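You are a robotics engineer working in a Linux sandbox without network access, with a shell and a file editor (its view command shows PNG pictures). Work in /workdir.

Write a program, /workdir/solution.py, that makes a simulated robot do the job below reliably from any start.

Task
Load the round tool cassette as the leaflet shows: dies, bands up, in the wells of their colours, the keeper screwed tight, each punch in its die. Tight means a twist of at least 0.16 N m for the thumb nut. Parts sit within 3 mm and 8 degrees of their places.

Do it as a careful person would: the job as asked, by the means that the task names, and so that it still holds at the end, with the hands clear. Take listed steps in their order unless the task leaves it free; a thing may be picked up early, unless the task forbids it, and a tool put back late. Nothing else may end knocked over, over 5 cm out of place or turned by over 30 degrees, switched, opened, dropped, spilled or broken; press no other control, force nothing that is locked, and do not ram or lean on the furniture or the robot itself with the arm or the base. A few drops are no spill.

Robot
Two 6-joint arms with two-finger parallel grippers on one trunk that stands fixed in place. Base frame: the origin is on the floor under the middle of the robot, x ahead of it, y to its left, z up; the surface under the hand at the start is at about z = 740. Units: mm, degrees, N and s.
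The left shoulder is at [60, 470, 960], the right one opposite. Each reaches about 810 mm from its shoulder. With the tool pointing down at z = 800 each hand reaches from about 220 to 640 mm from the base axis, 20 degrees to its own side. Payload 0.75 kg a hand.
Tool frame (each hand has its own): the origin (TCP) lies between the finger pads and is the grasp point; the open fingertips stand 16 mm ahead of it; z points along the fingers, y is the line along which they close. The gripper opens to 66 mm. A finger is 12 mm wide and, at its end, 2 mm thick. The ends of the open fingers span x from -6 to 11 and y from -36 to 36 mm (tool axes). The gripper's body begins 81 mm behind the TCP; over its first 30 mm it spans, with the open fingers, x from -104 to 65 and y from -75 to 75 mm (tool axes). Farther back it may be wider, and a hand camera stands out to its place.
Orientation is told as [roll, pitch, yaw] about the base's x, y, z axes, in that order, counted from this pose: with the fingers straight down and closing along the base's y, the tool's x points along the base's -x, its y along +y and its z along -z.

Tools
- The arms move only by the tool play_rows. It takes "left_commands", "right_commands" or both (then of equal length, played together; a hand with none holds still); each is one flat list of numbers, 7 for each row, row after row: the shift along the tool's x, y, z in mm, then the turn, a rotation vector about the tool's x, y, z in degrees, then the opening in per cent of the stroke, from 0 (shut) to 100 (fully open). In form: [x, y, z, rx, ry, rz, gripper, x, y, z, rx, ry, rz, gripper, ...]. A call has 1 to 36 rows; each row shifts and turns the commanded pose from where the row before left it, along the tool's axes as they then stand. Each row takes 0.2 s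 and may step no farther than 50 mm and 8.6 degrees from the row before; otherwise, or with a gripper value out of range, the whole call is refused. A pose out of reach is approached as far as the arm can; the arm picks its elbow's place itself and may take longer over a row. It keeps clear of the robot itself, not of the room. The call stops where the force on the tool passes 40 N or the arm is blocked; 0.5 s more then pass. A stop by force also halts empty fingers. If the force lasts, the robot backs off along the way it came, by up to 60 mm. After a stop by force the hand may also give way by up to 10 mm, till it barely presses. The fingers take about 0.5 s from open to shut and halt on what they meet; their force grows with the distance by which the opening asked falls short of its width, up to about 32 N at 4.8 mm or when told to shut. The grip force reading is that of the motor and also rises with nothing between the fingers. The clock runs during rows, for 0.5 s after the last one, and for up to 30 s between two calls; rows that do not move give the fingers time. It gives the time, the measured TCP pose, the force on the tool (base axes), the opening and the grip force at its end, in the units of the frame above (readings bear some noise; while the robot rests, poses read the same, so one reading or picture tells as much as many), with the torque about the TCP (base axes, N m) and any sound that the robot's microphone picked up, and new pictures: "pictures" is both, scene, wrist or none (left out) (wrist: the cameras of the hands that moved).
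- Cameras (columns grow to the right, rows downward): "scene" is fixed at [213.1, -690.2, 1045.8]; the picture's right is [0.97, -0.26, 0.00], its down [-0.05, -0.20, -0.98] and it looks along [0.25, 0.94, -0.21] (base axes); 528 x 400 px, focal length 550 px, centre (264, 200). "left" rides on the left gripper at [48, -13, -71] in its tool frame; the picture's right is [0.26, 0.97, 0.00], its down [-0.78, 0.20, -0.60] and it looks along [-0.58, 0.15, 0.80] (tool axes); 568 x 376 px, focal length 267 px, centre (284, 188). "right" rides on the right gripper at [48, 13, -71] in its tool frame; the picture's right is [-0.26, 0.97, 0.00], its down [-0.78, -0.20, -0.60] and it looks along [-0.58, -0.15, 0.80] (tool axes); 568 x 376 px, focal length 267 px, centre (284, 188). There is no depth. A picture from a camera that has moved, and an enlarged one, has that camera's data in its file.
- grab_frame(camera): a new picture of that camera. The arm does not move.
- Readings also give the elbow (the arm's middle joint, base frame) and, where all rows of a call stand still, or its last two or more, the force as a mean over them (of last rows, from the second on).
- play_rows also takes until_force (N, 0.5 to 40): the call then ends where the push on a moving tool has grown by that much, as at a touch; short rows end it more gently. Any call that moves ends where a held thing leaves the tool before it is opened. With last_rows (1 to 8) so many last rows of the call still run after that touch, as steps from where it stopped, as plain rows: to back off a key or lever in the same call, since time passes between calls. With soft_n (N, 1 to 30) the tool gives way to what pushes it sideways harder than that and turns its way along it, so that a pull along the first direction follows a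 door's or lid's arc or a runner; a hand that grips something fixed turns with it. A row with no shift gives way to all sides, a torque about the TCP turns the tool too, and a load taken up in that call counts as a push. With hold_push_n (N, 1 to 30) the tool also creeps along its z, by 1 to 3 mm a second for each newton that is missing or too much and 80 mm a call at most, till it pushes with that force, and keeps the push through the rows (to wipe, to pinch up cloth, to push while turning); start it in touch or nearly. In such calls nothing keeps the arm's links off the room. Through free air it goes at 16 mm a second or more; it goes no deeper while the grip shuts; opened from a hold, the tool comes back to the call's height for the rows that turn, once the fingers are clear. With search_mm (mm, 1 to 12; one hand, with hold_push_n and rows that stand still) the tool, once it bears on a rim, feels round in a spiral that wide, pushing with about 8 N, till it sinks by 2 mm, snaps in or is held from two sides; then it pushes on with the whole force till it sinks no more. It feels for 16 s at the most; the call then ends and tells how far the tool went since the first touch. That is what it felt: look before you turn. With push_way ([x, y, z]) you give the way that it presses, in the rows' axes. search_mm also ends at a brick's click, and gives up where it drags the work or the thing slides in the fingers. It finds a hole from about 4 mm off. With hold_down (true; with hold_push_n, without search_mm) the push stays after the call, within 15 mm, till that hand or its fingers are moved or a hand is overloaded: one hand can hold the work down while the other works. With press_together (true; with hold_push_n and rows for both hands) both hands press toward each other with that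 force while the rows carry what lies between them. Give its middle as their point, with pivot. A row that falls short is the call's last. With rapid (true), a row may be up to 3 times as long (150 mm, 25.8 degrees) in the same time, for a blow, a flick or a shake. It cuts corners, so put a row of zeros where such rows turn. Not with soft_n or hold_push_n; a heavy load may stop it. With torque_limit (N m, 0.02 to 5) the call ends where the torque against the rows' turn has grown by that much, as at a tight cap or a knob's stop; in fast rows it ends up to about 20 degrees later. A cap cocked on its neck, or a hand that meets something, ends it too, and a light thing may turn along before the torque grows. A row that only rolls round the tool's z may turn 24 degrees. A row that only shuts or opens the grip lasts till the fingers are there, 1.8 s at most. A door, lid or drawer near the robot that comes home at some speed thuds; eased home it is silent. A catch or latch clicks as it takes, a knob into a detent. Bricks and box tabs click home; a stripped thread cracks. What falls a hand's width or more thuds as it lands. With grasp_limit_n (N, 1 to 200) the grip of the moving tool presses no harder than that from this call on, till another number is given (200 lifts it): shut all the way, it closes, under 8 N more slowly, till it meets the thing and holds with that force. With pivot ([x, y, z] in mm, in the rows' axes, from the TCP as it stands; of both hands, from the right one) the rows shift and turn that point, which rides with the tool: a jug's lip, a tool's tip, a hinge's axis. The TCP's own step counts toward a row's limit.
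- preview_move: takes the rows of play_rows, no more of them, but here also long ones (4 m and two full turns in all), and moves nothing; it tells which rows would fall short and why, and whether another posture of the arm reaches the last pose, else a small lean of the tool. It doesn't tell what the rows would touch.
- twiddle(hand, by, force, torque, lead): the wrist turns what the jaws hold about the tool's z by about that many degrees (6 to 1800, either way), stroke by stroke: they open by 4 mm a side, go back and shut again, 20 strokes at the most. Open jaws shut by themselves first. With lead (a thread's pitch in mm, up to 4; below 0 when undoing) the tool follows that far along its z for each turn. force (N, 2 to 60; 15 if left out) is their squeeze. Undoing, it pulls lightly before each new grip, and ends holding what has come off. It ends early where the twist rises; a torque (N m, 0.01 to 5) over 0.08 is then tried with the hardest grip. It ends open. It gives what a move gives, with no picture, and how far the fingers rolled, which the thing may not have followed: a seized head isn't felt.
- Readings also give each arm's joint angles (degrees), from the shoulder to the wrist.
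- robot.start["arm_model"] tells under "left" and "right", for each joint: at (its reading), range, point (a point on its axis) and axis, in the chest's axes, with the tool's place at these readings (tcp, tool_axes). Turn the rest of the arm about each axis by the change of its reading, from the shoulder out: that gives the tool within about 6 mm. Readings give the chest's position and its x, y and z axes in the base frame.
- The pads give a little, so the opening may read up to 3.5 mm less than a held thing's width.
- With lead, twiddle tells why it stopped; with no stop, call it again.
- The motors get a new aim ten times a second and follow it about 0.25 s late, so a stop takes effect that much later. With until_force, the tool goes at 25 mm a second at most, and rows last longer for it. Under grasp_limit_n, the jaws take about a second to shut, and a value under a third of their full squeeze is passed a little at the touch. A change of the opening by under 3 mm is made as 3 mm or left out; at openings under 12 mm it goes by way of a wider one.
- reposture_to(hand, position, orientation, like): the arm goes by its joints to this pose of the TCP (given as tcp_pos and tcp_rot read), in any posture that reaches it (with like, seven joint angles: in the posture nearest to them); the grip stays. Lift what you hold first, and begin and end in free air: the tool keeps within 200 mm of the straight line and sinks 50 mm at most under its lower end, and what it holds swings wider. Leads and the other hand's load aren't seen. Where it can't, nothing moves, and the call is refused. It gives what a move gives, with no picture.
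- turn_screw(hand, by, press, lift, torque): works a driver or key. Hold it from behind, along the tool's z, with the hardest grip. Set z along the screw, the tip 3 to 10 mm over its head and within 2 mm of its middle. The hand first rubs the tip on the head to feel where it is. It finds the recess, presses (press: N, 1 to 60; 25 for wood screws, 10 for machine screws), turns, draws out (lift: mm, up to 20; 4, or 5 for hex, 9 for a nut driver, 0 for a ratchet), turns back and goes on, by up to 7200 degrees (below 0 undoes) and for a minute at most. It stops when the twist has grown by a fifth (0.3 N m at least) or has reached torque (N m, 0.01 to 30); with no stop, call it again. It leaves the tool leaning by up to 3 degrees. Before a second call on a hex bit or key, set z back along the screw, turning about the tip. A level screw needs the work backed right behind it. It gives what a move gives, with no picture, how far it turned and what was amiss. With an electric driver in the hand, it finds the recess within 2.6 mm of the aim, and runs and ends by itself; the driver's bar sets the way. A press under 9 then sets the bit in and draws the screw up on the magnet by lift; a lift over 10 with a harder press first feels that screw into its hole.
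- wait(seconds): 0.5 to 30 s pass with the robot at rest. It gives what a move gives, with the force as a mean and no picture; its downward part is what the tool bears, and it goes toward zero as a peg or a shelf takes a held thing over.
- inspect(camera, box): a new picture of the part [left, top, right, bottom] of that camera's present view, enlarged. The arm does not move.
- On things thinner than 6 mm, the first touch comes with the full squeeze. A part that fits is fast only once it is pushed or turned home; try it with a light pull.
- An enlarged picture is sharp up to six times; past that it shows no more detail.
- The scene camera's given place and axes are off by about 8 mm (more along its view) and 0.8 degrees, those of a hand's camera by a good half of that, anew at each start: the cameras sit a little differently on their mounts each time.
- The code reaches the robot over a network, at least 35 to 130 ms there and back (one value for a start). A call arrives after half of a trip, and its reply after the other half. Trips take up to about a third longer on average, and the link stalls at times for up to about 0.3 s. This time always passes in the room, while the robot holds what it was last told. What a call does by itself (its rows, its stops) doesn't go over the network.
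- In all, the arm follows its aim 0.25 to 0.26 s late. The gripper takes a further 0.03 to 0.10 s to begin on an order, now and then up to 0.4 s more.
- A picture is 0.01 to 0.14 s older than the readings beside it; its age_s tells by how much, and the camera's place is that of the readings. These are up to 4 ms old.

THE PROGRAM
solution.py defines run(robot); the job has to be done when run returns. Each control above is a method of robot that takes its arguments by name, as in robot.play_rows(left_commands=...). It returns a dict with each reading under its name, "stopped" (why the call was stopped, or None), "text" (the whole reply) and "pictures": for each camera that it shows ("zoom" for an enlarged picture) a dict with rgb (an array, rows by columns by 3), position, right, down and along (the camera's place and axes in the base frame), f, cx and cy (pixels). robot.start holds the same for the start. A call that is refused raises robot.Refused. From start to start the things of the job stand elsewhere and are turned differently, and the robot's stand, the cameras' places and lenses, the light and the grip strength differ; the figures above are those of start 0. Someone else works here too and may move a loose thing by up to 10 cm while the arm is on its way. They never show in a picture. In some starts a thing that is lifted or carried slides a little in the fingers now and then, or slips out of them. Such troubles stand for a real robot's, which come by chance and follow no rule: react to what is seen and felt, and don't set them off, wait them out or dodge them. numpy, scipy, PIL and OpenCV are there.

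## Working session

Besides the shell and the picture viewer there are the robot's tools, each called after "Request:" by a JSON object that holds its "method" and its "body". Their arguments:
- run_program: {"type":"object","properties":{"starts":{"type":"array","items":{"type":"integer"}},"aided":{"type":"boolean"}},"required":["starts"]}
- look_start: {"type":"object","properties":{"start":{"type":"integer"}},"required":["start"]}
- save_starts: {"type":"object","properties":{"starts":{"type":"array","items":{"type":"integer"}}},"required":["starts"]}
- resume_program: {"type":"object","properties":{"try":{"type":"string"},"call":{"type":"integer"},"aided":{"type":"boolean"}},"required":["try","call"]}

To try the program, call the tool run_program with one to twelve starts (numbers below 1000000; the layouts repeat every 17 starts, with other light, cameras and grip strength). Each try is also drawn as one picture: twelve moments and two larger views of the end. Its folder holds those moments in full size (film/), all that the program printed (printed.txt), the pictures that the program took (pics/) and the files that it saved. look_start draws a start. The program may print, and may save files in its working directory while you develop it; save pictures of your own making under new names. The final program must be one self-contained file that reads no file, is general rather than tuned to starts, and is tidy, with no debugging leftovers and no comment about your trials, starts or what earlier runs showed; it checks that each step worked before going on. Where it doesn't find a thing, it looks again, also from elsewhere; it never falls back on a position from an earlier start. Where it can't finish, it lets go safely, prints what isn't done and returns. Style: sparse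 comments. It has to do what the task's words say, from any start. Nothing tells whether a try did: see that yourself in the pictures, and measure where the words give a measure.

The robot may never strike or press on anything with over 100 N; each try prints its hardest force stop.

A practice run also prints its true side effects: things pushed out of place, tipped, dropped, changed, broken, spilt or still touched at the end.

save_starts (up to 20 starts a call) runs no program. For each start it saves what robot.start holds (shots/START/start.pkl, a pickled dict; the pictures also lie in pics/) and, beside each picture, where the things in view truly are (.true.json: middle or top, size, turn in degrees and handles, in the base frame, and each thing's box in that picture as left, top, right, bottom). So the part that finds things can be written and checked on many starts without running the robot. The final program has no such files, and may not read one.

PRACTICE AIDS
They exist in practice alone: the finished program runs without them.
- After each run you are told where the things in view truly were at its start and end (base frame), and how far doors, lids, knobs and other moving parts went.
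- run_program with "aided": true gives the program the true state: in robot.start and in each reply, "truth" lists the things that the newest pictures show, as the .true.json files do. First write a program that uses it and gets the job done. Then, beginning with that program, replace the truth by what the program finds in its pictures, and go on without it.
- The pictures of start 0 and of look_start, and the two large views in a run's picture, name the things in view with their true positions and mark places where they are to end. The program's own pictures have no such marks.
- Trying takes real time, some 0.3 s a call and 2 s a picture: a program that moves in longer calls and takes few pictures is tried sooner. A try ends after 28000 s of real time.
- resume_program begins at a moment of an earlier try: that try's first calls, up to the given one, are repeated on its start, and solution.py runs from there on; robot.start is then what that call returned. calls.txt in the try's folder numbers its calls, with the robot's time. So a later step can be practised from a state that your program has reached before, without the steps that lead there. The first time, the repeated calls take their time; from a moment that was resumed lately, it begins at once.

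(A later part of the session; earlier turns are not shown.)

```bash
cd /workdir && cat src/h_job.py
```

```text
# ---------------------------------------------------------------- the job

# the twist at which the nut counts as tight, as the wrist reads it with its own friction
TIGHT = 0.35
# where the nut's foot is held for a stroke of the wrist
STROKE_GRIP = np.array([0.5, 0.0, 16.0])


class Job(Bench):
    """Loads the cassette, one part after the other."""

    def __init__(self, robot):
        super().__init__(robot)
        self.planner, self.finder = Planner(self), Finder(self)
        self.tight = False

    def undone(self):
        return [part for part in self.loading if part.state != 'seated' or (part is self.nut and not self.tight)]

    def lookout(self, arm, T, target, rise):
        """A pose over T from which the hand's camera has the target well in view."""
        T = above(T, rise)
        back = max(apply(inv(T), target)[0] - 5, 0) / max(math.hypot(T[0, 0], T[1, 0]), 0.5)
        T = shifted(T, min(back, 70) * unit(T[:3, 0] * (1, 1, 0)))
        inward = unit((arm.chain.shoulder - T[:3, 3]) * (1, 1, 0))
        return next((U for U in (shifted(T, k * inward) for k in range(0, 60, 10)) if arm.reaches(U)), T)

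    def see(self, arm, part, slack=5.0):
        """Look at the part, or at the base that it sits in; it is lost if it isn't there."""
        if part.state == 'askew':
            return self.check(arm.look(part.middle, part.size + 18), part)
        part = self.base if part.state == 'seated' else part
        view = self.observe(arm, part, slack) or self.observe(arm, part, 25.0)
        if not view:
            part.lose(part.middle)
            raise Blocked(f'the {part.name} is not where it was')
        return view

    def approach(self, arm, part, T, opening):
        """Go and look at the part from over the grip T. False if it stands so far off that T won't do."""
        self.use(arm)
        arm.opening, before = opening, self.where(part)
        self.travel(arm, self.lookout(arm, T, apply(before, part.height / 2 * EZ), 85))
        self.see(arm, part)
        moved = untwist(inv(before) @ self.where(part))
        return norm(moved[:3]) < 8 and norm(moved[3:6 if part.period else 5]) < 8

    def shut(self, arm, part):
        opening = arm.opening
        arm.fingers(0.0)
        if abs(arm.gap + 0.7 - part.width) > 3.0:
            arm.fingers(opening)
            raise Blocked(f'the fingers did not close on the {part.name}')

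    def grip(self, arm, part, axes):
        """Come down and shut the fingers on the part."""
        first = self.where(part)
        at = part.grip_height(first) * EZ

        def goal():
            place = self.where(part)
            R = swing(first[:3, 2], place[:3, 2]) @ axes
            return pose(R, apply(place, at) - R @ part.pad)

        top = max(block[6] for block in part.blocks(first))
        arm.line(above(goal(), top - apply(first, at)[2] + 18))
        self.see(arm, part, 3.0)
        arm.line(goal(), 12)
        log('at grip', apply(goal(), PAD) - apply(arm.tool(), PAD))
        arm.settle(goal(), PAD, 1.0 if part is self.nut else 1.5, 3)
        self.shut(arm, part)
        grasp = inv(arm.tool()) @ self.where(part)
        square = swing(grasp[:3, 2], unit(grasp[:3, 2] * (1, 0, 1))) @ grasp[:3, :3]
        arm.load, arm.grasp = part, pose(square, apply(grasp, at) * (1, 0, 1) - square @ at)

    def rise(self, arm, straight, to):
        arm.corner(shifted(arm.tool(), straight * EZ), to, 13)

    def pick(self, part):
        """Take the part. Gives the hand, and where to rest the part if it can't go straight to its seat."""
        for _ in range(3):
            self.wall = max([LEAFLET] + [apply(p.T, p.skin())[:, 0].max() + 5 for p in (self.base, part)])
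            arm, T, opening, rest = self.planner.pick(part)
            axis = part.T[:3, 2]
            if self.approach(arm, part, T, opening) or part.state == 'seated':
                break
        if part.state == 'seated':
            return arm, None
        self.grip(arm, part, swing(axis, part.T[:3, 2]) @ T[:3, :3])
        sunk = 0 if part.state == 'loose' else part.mouth_z - part.seat_z + 5
        part.state = 'held'
        self.rise(arm, sunk + 15, above(arm.tool(), sunk + 45))
        self.weigh_up(arm)
        return arm, rest

    def slipping(self, arm):
        """Whether the held part has slid so far that the pads barely have it."""
        pad = apply(inv(arm.grasp), arm.load.pad)
        return pad[2] > arm.load.height + 0.5 or norm(pad[:2]) > 6

    def release(self, arm, spare):
        arm.relax()
        part, arm.load = arm.load, None
        place = arm.tool() @ arm.grasp
        arm.fingers(part.width + spare)
        return place

    def withdraw(self, arm, part, target):
        self.rise(arm, part.height - part.hold + 14, self.lookout(arm, arm.tool(), target, 55))

    def set_down(self, arm, rests):
        """Stand or lay the held part on the table, in the first of these ways that will do."""
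        part = arm.load
        for rest in rests:
            places = [rest @ pose(rot(EZ * a)) for a in range(0, 360, 10)]
            n = self.planner.put(arm, places)
            if n is not None:
                break
        else:
            raise Blocked(f'there is no way to set the {part.name} down')
        goal = lambda: places[n] @ inv(arm.grasp)
        self.travel(arm, above(goal(), 45))
        self.weigh_up(arm)
        arm.line(shifted(goal(), 8 * EZ), 12)
        arm.line(shifted(goal(), -4 * EZ), 4, learn=False)
        log('down', untwist(inv(places[n]) @ arm.tool() @ arm.grasp))
        place, pitch = self.release(arm, 16), pitch_of(rest)
        part.put(place[:3, 3], bearing(place[:3, 2 if pitch == 90 else 0]), pitch, 5.0, 4.0)
        self.withdraw(arm, part, part.middle)
        self.see(arm, part)

    def turns(self, part):
        """The turns about its axis at which the part fits its seat."""
        if part is self.punches['yellow']:
            return self.dies['yellow'].turn + np.arange(0, 360, 60)
        return np.arange(0, 360, part.period or 10)

    def hover(self, arm, T):
        """Come down to T, again if the held part's foot ends up to one side."""
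        foot = arm.grasp[:3, 3]
        for again in range(4):
            if again:
                arm.line(shifted(T, 14 * EZ), 14, rest=0)
            arm.line(T, 8)
            miss = apply(T, foot) - apply(arm.tool(), foot)
            log('hover', miss, rotvec(T[:3, :3] @ arm.tool()[:3, :3].T))
            if norm(miss[:2]) < 0.7 + 0.15 * again and abs(miss[2]) < 2.5:
                break

    def lower(self, arm, seat, height, slack):
        """Lower the held part to `height` over its seat, stirring it where it catches. True if it got there."""
        part = arm.load
        goal = lambda aside=0, turn=0: shifted(seat @ pose(rot(EZ * turn)) @ inv(arm.grasp), aside + height * EZ)
        left = lambda: apply(inv(seat) @ arm.tool(), arm.grasp[:3, 3])
        arm.line(goal(), 4.5, learn=False)
        for radius in (1.2, 2.4, None):
            log('lowered', height, left(), arm.reply[arm.side + '_force'])
            if left()[2] < height + slack or radius is None:
                return left()[2] < height + slack
            turn = 2.5 * radius * (part is self.keeper or part is self.punches['yellow'])
            ring = [goal(radius * heading(a), turn * math.sin(math.radians(1.5 * a))) for a in range(0, 720, 45)]
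            arm.follow([arm.joints(T) for T in ring + [goal()]], learn=False)

    def look_past(self, arm, T):
        """The held keeper hides the base, so see the base from one side of the pose T."""
        for side in (1, -1):
            aside = shifted(T, side * 95 * unit(T[:3, 1] * (1, 1, 0)))
            if arm.reaches(aside):
                self.travel(arm, aside)
                if self.observe(arm, self.base):
                    return
        self.base.lose(self.base.middle)
        raise Blocked('the base is not where it was')

    def insert(self, arm):
        """Bring the held part into its seat. False if it does not go in as it is held."""
        part = arm.load
        depth, clear = part.mouth_z - part.seat_z, self.summit() - part.seat_z
        seat = lambda turn=None: self.base.T @ self.seat(part, turn)
        goal = lambda height: shifted(seat() @ inv(arm.grasp), height * EZ)
        best_of = lambda turns: self.planner.put(arm, [shifted(seat(turn), (part.drop + 1.5) * EZ) for turn in turns])
        for _ in range(4):
            if part is self.punches['yellow']:
                self.find_flats(arm)
            turns, before = self.turns(part), self.base.T
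            n = best_of(turns)
            if n is None or self.slipping(arm):
                return False
            part.turn = turns[n]
            over = self.lookout(arm, goal(0), apply(seat(), depth * EZ), clear + 22)
            if part is self.keeper:
                self.look_past(arm, over)
                self.travel(arm, goal(clear + 14))
            else:
                self.travel(arm, over)
                self.see(arm, self.base)
            self.weigh_up(arm)
            if norm((self.base.T - before)[:3, 3]) > 15 or best_of([part.turn]) is None or self.slipping(arm):
                continue
            if part is not self.keeper:
                arm.corner(goal(clear + 15), goal(depth + 15))
                self.observe(arm, self.base)
                self.weigh_up(arm)
            self.hover(arm, goal(depth + 3))
            if part is self.nut:
                return self.lower(arm, seat(), depth - 7, 9.0)
            if self.lower(arm, seat(), depth - 8, 4.5) and self.lower(arm, seat(), part.drop - 5, 7.5):
                return True
            arm.line(shifted(arm.tool(), (clear + 10) * EZ), 13)
            self.weigh_up(arm)
        return False

    def let_go(self, arm):
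        """Leave the held part in its seat, and see how it sits."""
        part = arm.load
        self.release(arm, 9)
        part.state, part.pitch = 'seated', 0
        self.withdraw(arm, part, apply(self.where(part), part.height / 2 * EZ))
        self.check(self.see(arm, self.base), part)

    def tighten(self, arm):
        """Turn on in small steps till the twist is there."""
        twists = []
        while len(twists) < 10 and arm.q[5] < 174:
            arm.roll(arm.chain.inverse(arm.aim)[5] + 2.5)
            twists.append(-np.dot(arm.reply[arm.side + '_torque'], arm.read[:3, 2]))
            log('tighten', round(twists[-1], 2), 'lag', arm.chain.inverse(arm.aim)[5] - arm.q[5], arm.q[5], arm.gap)
            if len(twists) >= 3 and np.mean(twists[-3:]) >= TIGHT:
                return True
        return len(twists) == 10 and np.mean(twists[-5:]) >= 0.85 * TIGHT

    def regrip(self, arm):
        """Roll back with open fingers and take the nut anew, in line with the wrist."""
        nut = self.nut
        arm.relax()
        arm.fingers(nut.width + 10)
        arm.roll(-160)
        if not self.weigh_up(arm):
            raise Blocked('the nut is not seen on the stud')
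        nut.askew = arm.tool() @ arm.grasp
        axes = swing(arm.tool()[:3, 2], -EZ) @ arm.tool()[:3, :3]
        miss = arm.grasp[:3, 3] - STROKE_GRIP
        log('regrip', miss, untwist(inv(self.base.T @ self.seat(nut)) @ nut.askew), rotvec(axes @ arm.tool()[:3, :3].T))
        if norm(miss[:2]) > 1.3 or abs(miss[2]) > 2.5:
            self.hover(arm, pose(axes, nut.askew[:3, 3] - axes @ STROKE_GRIP))
        self.shut(arm, nut)
        arm.grasp = inv(arm.tool()) @ nut.askew
        if nut.askew[2, 3] - self.base.T[2, 3] > STUD_TOP - 2.7:
            arm.line(shifted(arm.tool(), -5 * EZ), 4.5, learn=False)

    def screw(self, arm):
        """Run the held nut down with strokes of the wrist, and tighten it."""
        self.nut.state, self.nut.askew = 'askew', arm.tool() @ arm.grasp
        for _ in range(12):
            first = arm.tool()
            free = arm.roll(160, 9.2, torque_limit=0.12)
            log('stroke', round(arm.q[5]), free, arm.reply[arm.side + '_torque'], arm.tool()[:3, 3] - first[:3, 3], arm.gap)
            self.tight = not free and self.tighten(arm)
            if self.tight:
                break
            self.regrip(arm)
        self.belief.loosen(self.base.name, [0.7, 0.7, 0, 4])
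        self.let_go(arm)

    def on_stud(self):
        nut = self.nut
        if nut.state != 'askew':
            return nut.state == 'seated'
        off = untwist(inv(self.base.T @ self.seat(nut)) @ nut.askew)
        return norm(off[:2]) < 4.5 and off[2] < 9.0 and norm(off[3:5]) < 15

    def hold(self, part, slant):
        """Grip a part that sits on the base."""
        arm, T = self.planner.hold(part, slant)
        if not self.approach(arm, part, T, part.width + 12):
            raise Blocked(f'the {part.name} has moved')
        self.grip(arm, part, T[:3, :3])
        return arm

    def tow(self, shift):
        """Draw the base over the mat by the keeper's hub."""
        arm = self.hold(self.keeper, 50)
        start = arm.tool()
        for _ in range(4):
            left = shift - (arm.tool() - start)[:3, 3] * (1, 1, 0)
            log('tow', shift, left, arm.tool()[:3, 3] - start[:3, 3], arm.reply[arm.side + '_force'])
            if norm(left) < 4:
                break
            arm.send([shifted(arm.aim, left * k) for k in np.linspace(0.1, 1, 10)])
        moved = (arm.tool() - start)[:3, 3]
        self.belief.x[self.belief.slots[self.base.name][:2]] += moved[:2]
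        self.belief.loosen(self.base.name, [3, 3, 0, 5])
        self.let_go(arm)

    def advance(self, part):
        """Bring the part one step nearer to its place."""
        arm = next((arm for arm in self.arms if arm.load), None)
        if arm and arm.load is part and self.insert(arm):
            (self.screw if part is self.nut else self.let_go)(arm)
        elif arm:
            self.set_down(arm, self.planner.places(arm.load))
        elif part is self.nut and self.planner.berth() is not None:
            self.tow(self.planner.berth())
        elif part is self.nut and self.on_stud():
            self.screw(self.hold(part, 0))
        else:
            arm, rest = self.pick(part)
            if rest is not None:
                self.set_down(arm, [rest] + self.planner.places(part))

    def recover(self):
        """After a mishap: see what the hands still hold, and bring them clear."""
        reply = self.robot.wait(seconds=1.0)
        for arm in self.arms:
            arm.note(reply)
            self.belief.loosen(arm.side, 0.1 * arm.ERRORS)
            part = arm.load
            if part and part.state != 'held':
                self.release(arm, 9)
            elif part and arm.gap < part.width - 6:
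                arm.load = None
                part.lose(apply(arm.tool(), arm.grasp[:3, 3]))
            if arm.tool()[2, 3] < TABLE + 130:
                self.rise(arm, 35, self.lookout(arm, arm.tool(), arm.tool()[:3, 3], 70))
            if arm.load:
                self.weigh_up(arm)

    def attempt(self, step, *args):
        """Do a step; if it fails, say why and get clear. True if it went through."""
        for _ in range(3):
            try:
                step(*args)
                return step != self.recover
            except (Blocked, self.robot.Refused) as trouble:
                print(trouble)
                log('TROUBLE', trouble)
                step, args = self.recover, ()
        return False

    def begin(self):
        for arm in self.arms:
            self.find_camera(arm, arm.own(View(self.robot.start['pictures'][arm.side], arm.gains)))
            arm.fingers(24)
            self.find_camera(arm, arm.look(apply(arm.tool(), 3 * EX), 36))
        self.finder.survey(self.parts)
        tell(self, *self.parts); save_state(self)

    def load(self):
        """Work on the first part that is not in its place, till all are or one has had too many tries."""
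        tries = dict.fromkeys(self.loading, 0)
        while self.undone() and tries[self.undone()[0]] < 14:
            part = self.undone()[0]
            tries[part] += 1
            if 'lost' in (part.state, self.base.state):
                self.attempt(self.finder.survey, [self.base, part])
                tries[part] += 6 * ('lost' in (part.state, self.base.state))
            else:
                self.attempt(self.advance, part)
            tell(self, part, self.base); save_state(self)

    def finish(self):
        for arm in self.arms:
            for _ in range(3):
                if arm.load:
                    self.attempt(self.set_down, arm, self.planner.places(arm.load))
        for arm in self.arms:
            self.attempt(self.park, arm)
        left = [part.name + ' (not found)' * (part.state == 'lost') for part in self.undone()]
        print('Not done: ' + ', '.join(left) if left else 'The cassette is loaded.')
```

```bash
cd /workdir && cat src/d_parts.py src/e_world.py src/f_bench.py
```

```text
# ---------------------------------------------------------------- the parts

WELLS = {'red': 90.0, 'yellow': 210.0, 'blue': 330.0}
WELL_RING, BASE_TOP, POST_TOP, STUD_TOP = 33.0, 18.0, 46.0, 58.0
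TIP_LENGTH = 16.0
TIP_WIDTH = {'red': 14.0, 'yellow': 13.0, 'blue': 7.0}


def base_shape():
    s = Shape()
    s.solid(59.9, 0, BASE_TOP - 0.8)
    s.solid(7.5, BASE_TOP, POST_TOP - 0.8)
    s.solid(3.7, POST_TOP, STUD_TOP - 0.8)
    for colour, angle in WELLS.items():
        at = WELL_RING * heading(angle)
        s.circle(22.4, BASE_TOP, colour, 1, at)
        s.circle(18.43, BASE_TOP, colour, -1, at)
    s.circle(59.2, BASE_TOP, weight=0.5)
    s.circle(3.0, STUD_TOP, weight=0.5)
    return s


def die_shape(colour):
    s = Shape()
    s.solid(17.0, 1.0, 25.0)
    s.circle(17.05, 15.0, colour, 1)
    s.circle(17.05, 23.1, colour, -1)
    s.circle(16.0, 26.0)
    s.circle(17.0, 25.0, weight=0.5)
    s.circle(17.0, 1.0, weight=0.5)
    s.circle(16.0, 0.0)
    if colour == 'yellow':
        s.hexagon(15.4, 26.0)
    else:
        s.circle(TIP_WIDTH[colour] / 2 + 1.22, 26.0)
    s.flank(17.05, 15.0, 23.0, colour)
    s.flank(17.0, 1.0, 15.0, weight=0.5)
    return s


def punch_shape(colour):
    s = Shape()
    r = TIP_WIDTH[colour] / 2
    s.solid(9.0, TIP_LENGTH + 0.4, 61.0)
    s.solid(r, 0.3, TIP_LENGTH + 0.4)
    s.circle(9.05, 46.0, colour, 1)
    s.circle(9.05, 58.1, colour, -1)
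    s.circle(8.0, 62.0)
    s.circle(9.0, 61.0, weight=0.5)
    s.circle(9.0, TIP_LENGTH + 0.4)
    s.flank(9.05, 46.0, 58.0, colour)
    s.flank(9.0, TIP_LENGTH, 46.0)
    if colour != 'yellow':
        s.circle(r, 0.3)
        s.flank(r, 0.5, TIP_LENGTH)
    return s


def hexagon_tip_shape():
    s = Shape()
    s.solids = punch_shape('yellow').solids
    s.hexagon(TIP_WIDTH['yellow'], 0.0)
    for angle in range(0, 360, 60):
        corner = heading(angle) * TIP_WIDTH['yellow'] / math.sqrt(3)
        s.line(corner, corner + TIP_LENGTH * EZ)
    return s


def keeper_shape(holes=True):
    s = Shape()
    s.solid(49.0, 0.5, 4.3, bores=[(WELL_RING * heading(angle)[:2], 10.0) for angle in WELLS.values()])
    s.solid(13.0, 4.3, 16.3)
    s.circle(48.4, 5.0, weight=0.5)
    s.circle(49.0, 4.3)
    s.circle(49.0, 0.5, weight=0.5)
    s.circle(12.3, 17.0)
    s.circle(13.0, 5.0, weight=0.5)
    s.flank(13.0, 5.0, 16.0)
    if holes:
        s.hexagon(15.8, 17.0)
        for angle in WELLS.values():
            s.circle(11.1, 5.0, at=WELL_RING * heading(angle))
    return s


def nut_shape():
    s = Shape()
    s.solid(15.0, 6.0, 15.3)
    s.solid(8.0, 0.3, 6.0)
    s.circle(15.25, 6.0, 'brass', weight=0.5)
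    s.circle(14.37, 16.0)
    s.circle(5.28, 16.0)
    s.circle(8.0, 0.3)
    s.flank(15.25, 6.0, 15.0, 'brass')
    return s


def stand_shape():
    s = Shape()
    for x in range(-48, 49, 24):
        s.solid(25.0, 0.0, 23.0, (x, 0))
    top = [(73, -28, 24), (73, 28, 24), (-73, 28, 24), (-73, -28, 24)]
    for a, b in zip(top, top[1:] + top[:1]):
        s.line(a, b, 'brass')
    for x, r in ((-45, 7.7), (0, 8.2), (45, 4.2)):
        s.circle(r, 24.0, 'dark', at=(x, 0), weight=0.5)
    return s


def finger_corners(gap, grow=0.0):
    """Corners of both fingers in the tool frame, level by level from the tip."""
    levels = [(15.2, -1.3, 8.5, 0.0, 1.8), (-7.0, -8.5, 13.0, 1.8, 11.8), (-24.0, -15.0, 19.0, 3.5, 21.0),
              (-47.0, -27.0, 28.0, 5.5, 29.0), (-62.0, -22.0, 22.0, 6.0, 29.0)]
    return [np.array([[(x, side * (gap / 2 + y), z + grow) for x in (back - grow, front + grow)
                       for y in (inner - grow, outer + grow)] for z, back, front, inner, outer in levels])
            for side in (1, -1)]


def finger_hulls(gap):
    return [Hull(corners.reshape(-1, 3)) for corners in finger_corners(gap, 0.8)]


def fingers_shape(gap):
    s = Shape()
    rim = np.array([(12.8, 11.58, -7.0), (8.45, 1.62, 15.04), (8.45, 0.03, 15.04),
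                    (-1.25, -0.13, 14.68), (-14.05, 3.44, -21.0)]) + gap / 2 * EY
    for points in (rim, (rim * (1, -1, 1))[::-1]):
            s.line(a, b, 'dark')
    return s


# ---------------------------------------------------------------- the table

TABLE, LEAFLET = 740.0, 570.0
PAD = np.array([3.0, 0.0, 10.0])


def pitch_of(T):
    return round(math.degrees(math.acos(np.clip(T[2, 2], -1, 1))) / 90) * 90


class Part:
    """A thing that is lost, loose on the table, held, seated in the base, or askew: at rest in any other way.

    Its frame stands on its foot, with z along its axis."""

    # radius, height, height and width of the grip, height of its foot in the cassette, of its mouth
    SIZES = {'base': (60.0, 58.0, 52.0, 8.0, 0.0, 0.0), 'die': (17.0, 26.0, 17.5, 34.0, 6.0, 18.0),
             'keeper': (49.0, 17.0, 13.0, 26.0, 32.0, 46.0), 'nut': (15.0, 16.0, 8.0, 30.0, 49.0, 58.0),
             'punch': (9.0, 62.0, 48.0, 18.0, 16.0, 32.0), 'stand': (78.0, 24.0, 0.0, 0.0, 0.0, 0.0)}

    def __init__(self, belief, kind, shape, colour=None):
        self.belief, self.kind, self.shape, self.colour = belief, kind, shape, colour
        self.name = f'{colour} {kind}' if colour else kind
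        self.radius, self.height, self.hold, self.width, self.seat_z, self.mouth_z = self.SIZES[kind]
        self.period = {'base': 360.0, 'keeper': 120.0, 'stand': 360.0}.get(kind, 60.0 if colour == 'yellow' else 0.0)
        self.size = math.hypot(self.radius, self.height / 2)
        self.pad = PAD - (2.5 * EX if kind == 'nut' else 0)
        self.relay_cost = 6.0 if kind == 'punch' else 2.5
        # how far it may be left to sink into its seat by itself
        self.drop = 4.5 if kind == 'die' else 0.0
        self.state, self.last = 'lost', None
        self.pitch, self.turn, self.askew = 0, 0.0, None

    def grip_height(self, T):
        return self.hold if pitch_of(T) == 0 else self.height / 2

    def rest(self, pitch):
        """How the part lies on the table: upright (0), on its side (90) or on its head (180)."""
        lift = {0: 0.0, 90: self.radius, 180: self.height}[abs(pitch)]
        return pose(rot(EY * pitch), lift * EZ)

    def model(self, place):
        return pose(rot(EZ * place[3]), place[:3]) @ self.rest(self.pitch)

    @property
    def T(self):
        return self.askew if self.state == 'askew' else self.model(self.belief[self.name])

    @property
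    def middle(self):
        return apply(self.T, self.height / 2 * EZ)

    def put(self, at, yaw, pitch, sigma, turn_sigma=60.0):
        self.pitch, self.state = pitch, 'loose'
        self.belief.reset(self.name, [at[0], at[1], TABLE, yaw], [sigma, sigma, 1.0, turn_sigma])

    def lose(self, near):
        self.state, self.last = 'lost', near

    def blocks(self, T=None):
        """Rounded boxes that cover it: x, y, yaw, half length, half width, radius, top."""
        T = self.T if T is None else T
        if self.kind == 'stand':
            return [(T[0, 3], T[1, 3], bearing(T[:3, 0]), 73.0, 28.0, 2.0, T[2, 3] + self.height)]
        if abs(T[2, 2]) < 0.5:
            x, y, z = apply(T, self.height / 2 * EZ)
            return [(x, y, bearing(T[:3, 2]), self.height / 2, self.radius, 0.0, z + self.radius)]
        ends = [(r, apply(T, [(x, y, low - 0.8), (x, y, high + 0.8)])) for x, y, r, low, high, _ in self.shape.solids]
        return [(*end[0, :2], 0.0, 0.0, 0.0, r, end[:, 2].max()) for r, end in ends]

    def skin(self):
        return np.array([r * heading(a) + z * EZ for _, _, r, low, high, _ in self.shape.solids
                         for z in (low, high) for a in np.arange(0, 360, 360 // int(4 + r / 2))])


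def hand_skin(gap):
    """Points all over the underside of the hand, in the tool frame."""
    points = []
    for corners in finger_corners(gap):
        corners = np.concatenate([corners, (corners[:, :2] + corners[:, 2:]) / 2], axis=1)
        for low, high, n in zip(corners, corners[1:], (4, 2, 2, 1)):
            points += [low + (high - low) * k / n for k in range(n)]
    for back, front, side, z in ((-25, 22, 77, -78), (35, 62, 27, -69), (35, 65, 27, -92), (-106, -40, 27, -93),
                                 (-108, -106, 27, -148)):
        x, y = np.meshgrid(np.linspace(back, front, 2 + (front - back) // 25), np.linspace(-side, side, side // 7 + 1))
        points.append(np.c_[x.ravel(), y.ravel(), np.full(x.size, z)])
    return np.vstack(points)


def clearance(poses, points, blocks, wall):
    """For each pose and point, the distance to the table, the blocks and the leaning leaflet."""
    X = (points @ np.swapaxes(poses[..., :3, :3], -1, -2) + poses[..., None, :3, 3]).astype(np.float32)
    x, y, z = X[..., 0], X[..., 1], X[..., 2]
    gap = np.minimum(z - TABLE, 0.9 * (wall + 0.45 * (z - TABLE) - x))
    low, high = X.reshape(-1, 3).min(0) - 30, X.reshape(-1, 3).max(0) + 30
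    for bx, by, yaw, length, width, radius, top in blocks:
        span = length + width + radius
        if top < low[2] or bx + span < low[0] or bx - span > high[0] or by + span < low[1] or by - span > high[1]:
            continue
        c, s = np.float32(heading(yaw)[:2])
        dx, dy = x - np.float32(bx), y - np.float32(by)
        along, across = np.abs(c * dx + s * dy) - np.float32(length), np.abs(c * dy - s * dx) - np.float32(width)
        aside = np.hypot(np.maximum(along, 0), np.maximum(across, 0)) - np.float32(radius + 2.5)
        gap = np.minimum(gap, np.maximum(aside, z - np.float32(top)))
    return gap


def above(T, height):
    """A pose higher up, and so far back that a leaning hand still sees where it is going."""
    y = T[..., :3, 1]
    ahead = unit(np.cross(y, EZ))
    lean = np.arcsin(np.clip(-T[..., 2, 0], -1, 1))
    return shifted(T, height * (np.cross(ahead, y) - ahead * np.tan(np.maximum(lean - 0.25, 0))[..., None]))


# ---------------------------------------------------------------- seeing and moving

class Bench:
    """The two arms, the parts, and the ways to look at them and to move among them."""

    def __init__(self, robot):
        self.robot, self.belief = robot, Belief()
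        self.arms = [Arm(robot, side, self.belief) for side in ('left', 'right')]
        part = lambda *args: Part(self.belief, *args)
        self.base, self.stand = part('base', base_shape()), part('stand', stand_shape())
        self.keeper, self.nut = part('keeper', keeper_shape()), part('nut', nut_shape())
        self.dies = {c: part('die', die_shape(c), c) for c in WELLS}
        self.punches = {c: part('punch', punch_shape(c), c) for c in ('yellow', 'red', 'blue')}
        self.loading = [*self.dies.values(), self.keeper, self.nut, *self.punches.values()]
        self.parts = [self.base, self.stand, *self.loading]
        self.wall = LEAFLET

    def seat(self, part, turn=None):
        """The part's place in the frame of the base."""
        at = WELL_RING * heading(WELLS[part.colour]) if part.colour else np.zeros(3)
        return pose(rot(EZ * (part.turn if turn is None else turn)), at + part.seat_z * EZ)

    def where(self, part):
        return self.base.T @ self.seat(part) if part.state == 'seated' else part.T

    def summit(self):
        """How high the base stands with all that sits in it."""
        return max([STUD_TOP] + [part.seat_z + part.height for part in self.loading if part.state == 'seated'])

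    def shape_of(self, part):
        """The base is seen together with what sits in it."""
        if part is not self.base:
            return part.shape
        shape = base_shape()
        for p in self.loading:
            if p.state == 'seated':
                shape.add(keeper_shape(holes=False) if p is self.keeper else p.shape, self.seat(p))
        return shape

    def blocks(self, *without):
        return [block for part in self.parts if part.state not in ('lost', 'held') and part not in without
                for block in part.blocks(self.where(part))]

    def sight(self, view, part):
        """Tell the view which known things may hide this part."""
        arm = view.arm
        others = [p for p in self.parts if p is not part
                  and (p.state in ('loose', 'askew') or (p.state == 'seated' and part is not self.base))]
        view.blockers = [(inv(arm.eye()), finger) for finger in finger_hulls(arm.gap)]
        view.blockers += [(inv(view.T) @ self.where(p), p.shape) for p in others]
        if arm.load and arm.load is not part:
            view.blockers.append((inv(arm.eye()) @ arm.grasp, arm.load.shape))
        return view

    def find_camera(self, arm, view):
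        """Where the camera sits on the hand, from how it sees the fingers."""
        model = lambda errors: inv(arm.eye(errors))
        prior, cov = self.belief.predict([arm.side], model)
        reach = 3 * math.sqrt(cov[0, 0] + cov[1, 1]) + 1
        C, info, score = locate(view, fingers_shape(arm.gap), prior, cov, reach, 4 * cov + 0.03 * np.eye(6))
        if score > 0.4:
            self.belief.update([arm.side], model, C, noise_of(info, C))
        log('camera', arm.side, round(score, 2), self.belief[arm.side][6:12])

    def in_camera(self, arm, part):
        model = lambda errors, place: inv(arm.tool(errors=errors) @ arm.eye(errors)) @ part.model(place)
        return [arm.side, part.name], model

    def match(self, view, part, reach):
        """Fit the part near where it is expected: its pose, the information and the score of the fit."""
        names, model = self.in_camera(view.arm, part)
        prior, cov = self.belief.predict(names, model)
        shape, freedom = self.shape_of(part), 4 * cov + np.diag(np.square([5, 5, 3, 0.7, 0.7, 4]))
        C, info, score = locate(self.sight(view, part), shape, prior, cov, reach, freedom)
        if part.period and not part.pitch and part.kind != 'punch' and cov[5, 5] > 25 ** 2:
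            C = spin(view, shape, C, part.period)
            C, info, score = refine(view, shape, C, C, freedom, 0.8)
            self.belief.x[self.belief.slots[part.name][3]] += untwist(inv(prior) @ C)[5]
        return C, info, score

    def accept(self, view, part, C, info, score):
        """Tell the filter about a good fit. A part that has moved must not upset what is known of the arm."""
        names, model = self.in_camera(view.arm, part)
        prior, cov = self.belief.predict(names, model)
        miss, odd = untwist(inv(C) @ prior), surprise(prior, cov, C, info)
        log('fit', part.name, part.pitch, round(score, 2), 'miss', miss, 'surprise', round(odd, 1))
        dump(view, self.shape_of(part), C)
        if score < 0.42:
            return False
        if odd > 4.5:
            self.belief.loosen(part.name, [norm(miss[:3]), norm(miss[:3]), 0, norm(miss[3:])])
            odd = surprise(*self.belief.predict(names, model), C, info)
        if odd > 9:
            return False
        self.belief.update(names, model, C, noise_of(info, C) * max(1, odd / 3.5) ** 2)
        return True

    def observe(self, arm, part, slack=5.0):
        """Look closely at the part where it should be. Gives the view if it is there."""
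        cov = self.belief.predict(*self.in_camera(arm, part))[1]
        reach = min(3 * math.sqrt(np.linalg.eigvalsh(cov[:3, :3])[-1]) + slack, 45.0)
        view = arm.look(part.middle, part.size + reach)
        return arm.own(view) if self.accept(view, part, *self.match(view, part, reach)) else None

    def fit_tilted(self, view, part, prior, about, cov, tilts):
        """Fit a part that may have tipped about the pose `about` (its own frame)."""
        best = locate(view, part.shape, prior, cov, 6.0, cov)
        if best[2] < 0.55:
            starts = [slide(view, part.shape, prior @ about @ pose(rot(tilt)) @ inv(about), 14)[0] for tilt in tilts]
            other = max((refine(view, part.shape, T, T, 9 * cov, 2.0) for T in starts), key=lambda fit: fit[2])
            best = other if other[2] > best[2] + 0.04 else best
        dump(view, part.shape, best[0])
        return best[0], best[2]

    def judge(self, part, T):
        """Note a part that was seen at T as seated or as askew."""
        off = untwist(inv(self.base.T @ self.seat(part)) @ T)
        turn = wrap(off[5], part.period) if part.period else 0.0
        fits = norm(off[:2]) < 2.8 and abs(off[2]) < (1.8 if part is self.nut else 2.5) and norm(off[3:5]) < 5
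        log('judge', part.name, off, fits)
        if fits and part is self.dies['yellow']:
            part.turn += turn
        level = unit(np.cross(T[:3, 2], EZ)) if not part.period and abs(T[2, 2]) < 0.99 else T[:3, 1]
        part.state, part.askew = 'seated' if fits else 'askew', pose(swing(T[:3, 1], level) @ T[:3, :3], T[:3, 3])

    def check(self, view, part):
        """Measure how a part that is seated or askew really sits. It is lost if it isn't there."""
        prior = self.where(part)
        cov = np.diag(np.square([0.7, 0.7, 2.5, 1.5, 1.5, 5] if part.state == 'seated' else [2, 2, 3, 4, 4, 5]))
        tilts = [0 * EZ] + [14 * heading(a) for a in range(0, 360, 60)]
        about = pose(None, part.height / 2 * EZ)
        C, score = self.fit_tilted(self.sight(view, part), part, inv(view.T) @ prior, about, cov, tilts)
        log('check', part.name, round(score, 2), untwist(inv(prior) @ view.T @ C))
        if score < 0.4:
            part.lose(prior[:3, 3])
            raise Blocked(f'the {part.name} is not seen where it was left')
        self.judge(part, view.T @ C)

    def weigh_up(self, arm):
        """Measure how the held part sits in the fingers. False if it can't be made out."""
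        part = arm.load
        view = self.sight(arm.look(apply(arm.tool() @ arm.grasp, part.height / 2 * EZ), part.size + 9), part)
        about = pose(arm.grasp[:3, :3].T, apply(inv(arm.grasp), part.pad))
        ways = np.array([untwist(about @ twist(0.01 * way) @ inv(about)) / 0.01 for way in np.diag([3, 0.6, 3, 1, 6, 1])])
        cov = ways.T @ ways + np.diag([0, 0, 0, 0, 0, 4.0])
        C, score = self.fit_tilted(view, part, inv(arm.eye()) @ arm.grasp, about, cov, [EY * a for a in range(-32, 33, 8)])
        log('held', part.name, round(score, 2), untwist(inv(inv(arm.eye()) @ arm.grasp) @ C), 'gap', arm.gap)
        if score > 0.42:
            arm.grasp = arm.eye() @ C
        return score > 0.42

    def find_flats(self, arm):
        """Measure how the hexagon tip of the held punch is turned."""
        view = self.sight(arm.look(apply(arm.tool() @ arm.grasp, 8 * EZ), 17), arm.load)
        shape, prior = hexagon_tip_shape(), inv(arm.eye()) @ arm.grasp
        C = spin(view, shape, prior, 60)
        C, _, score = refine(view, shape, C, C, np.diag(np.square([0.4, 0.4, 0.6, 0.05, 0.05, 6])), 0.8)
        log('flats', round(score, 2), untwist(inv(prior) @ C))
        dump(view, shape, C)
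        if score > 0.3:
            arm.grasp = arm.grasp @ pose(rot(EZ * wrap(untwist(inv(prior) @ C)[5], 60)))

    def use(self, arm):
        for other in self.arms:
            if other is not arm:
                self.park(other)

    def park(self, arm):
        home = pose(hand_axes(-25 * arm.sign, 0), (270, 440 * arm.sign, 1090))
        if norm((arm.tool() - home)[:3, 3]) > 50:
            self.travel(arm, home)

    def travel(self, arm, goal):
        """Rise clear, swing over by the joints and come down to the goal."""
        skin = np.vstack([hand_skin(arm.gap), apply(arm.grasp, arm.load.skin())]) if arm.load else hand_skin(arm.gap)
        blocks, now, best = self.blocks(), arm.tool(), None
        least = 72 - min((skin @ T[2, :3]).min() for T in (now, goal))
        for level in [0] * (norm((goal - now)[:2, 3]) < 60) + [least + more for more in (0, 25, 60, 110, 170)]:
            ends = []
            for T in (now, goal):
                rise = max(TABLE + level - T[2, 3], 0)
                inward = unit((arm.chain.shoulder - T[:3, 3]) * (1, 1, 0))
                tops = [shifted(T, rise * EZ + k * rise * inward) for k in (0, 0.15, 0.4, 0.8)]
                ends.append(next((top for top in tops if arm.joints(top)[2] > min(22, arm.joints(T)[2] - 0.1)), tops[-1]))
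            path = arm.sweep(np.array([arm.q] + [arm.joints(T) for T in (*ends, goal)]))
            poses = np.array([now] + [arm.tool(q) for q in path])
            gaps = clearance(poses, skin, blocks, self.wall).min(1)
            wanted = [gap - 3 + 0.2 * np.linalg.norm(poses[:, :3, 3] - T[:3, 3], axis=1)
                      for gap, T in ((gaps[0], now), (gaps[-1], goal))]
            room = (gaps - np.minimum(np.minimum(*wanted), 22)).min()
            if best is None or room > best[0]:
                best = room, path
            if room >= 0:
                break
        log('travel', arm.side, goal[:3, 3], 'level', round(level), 'room', round(best[0], 1), 'rows', len(best[1]))
        arm.follow(best[1], rest=2)
```

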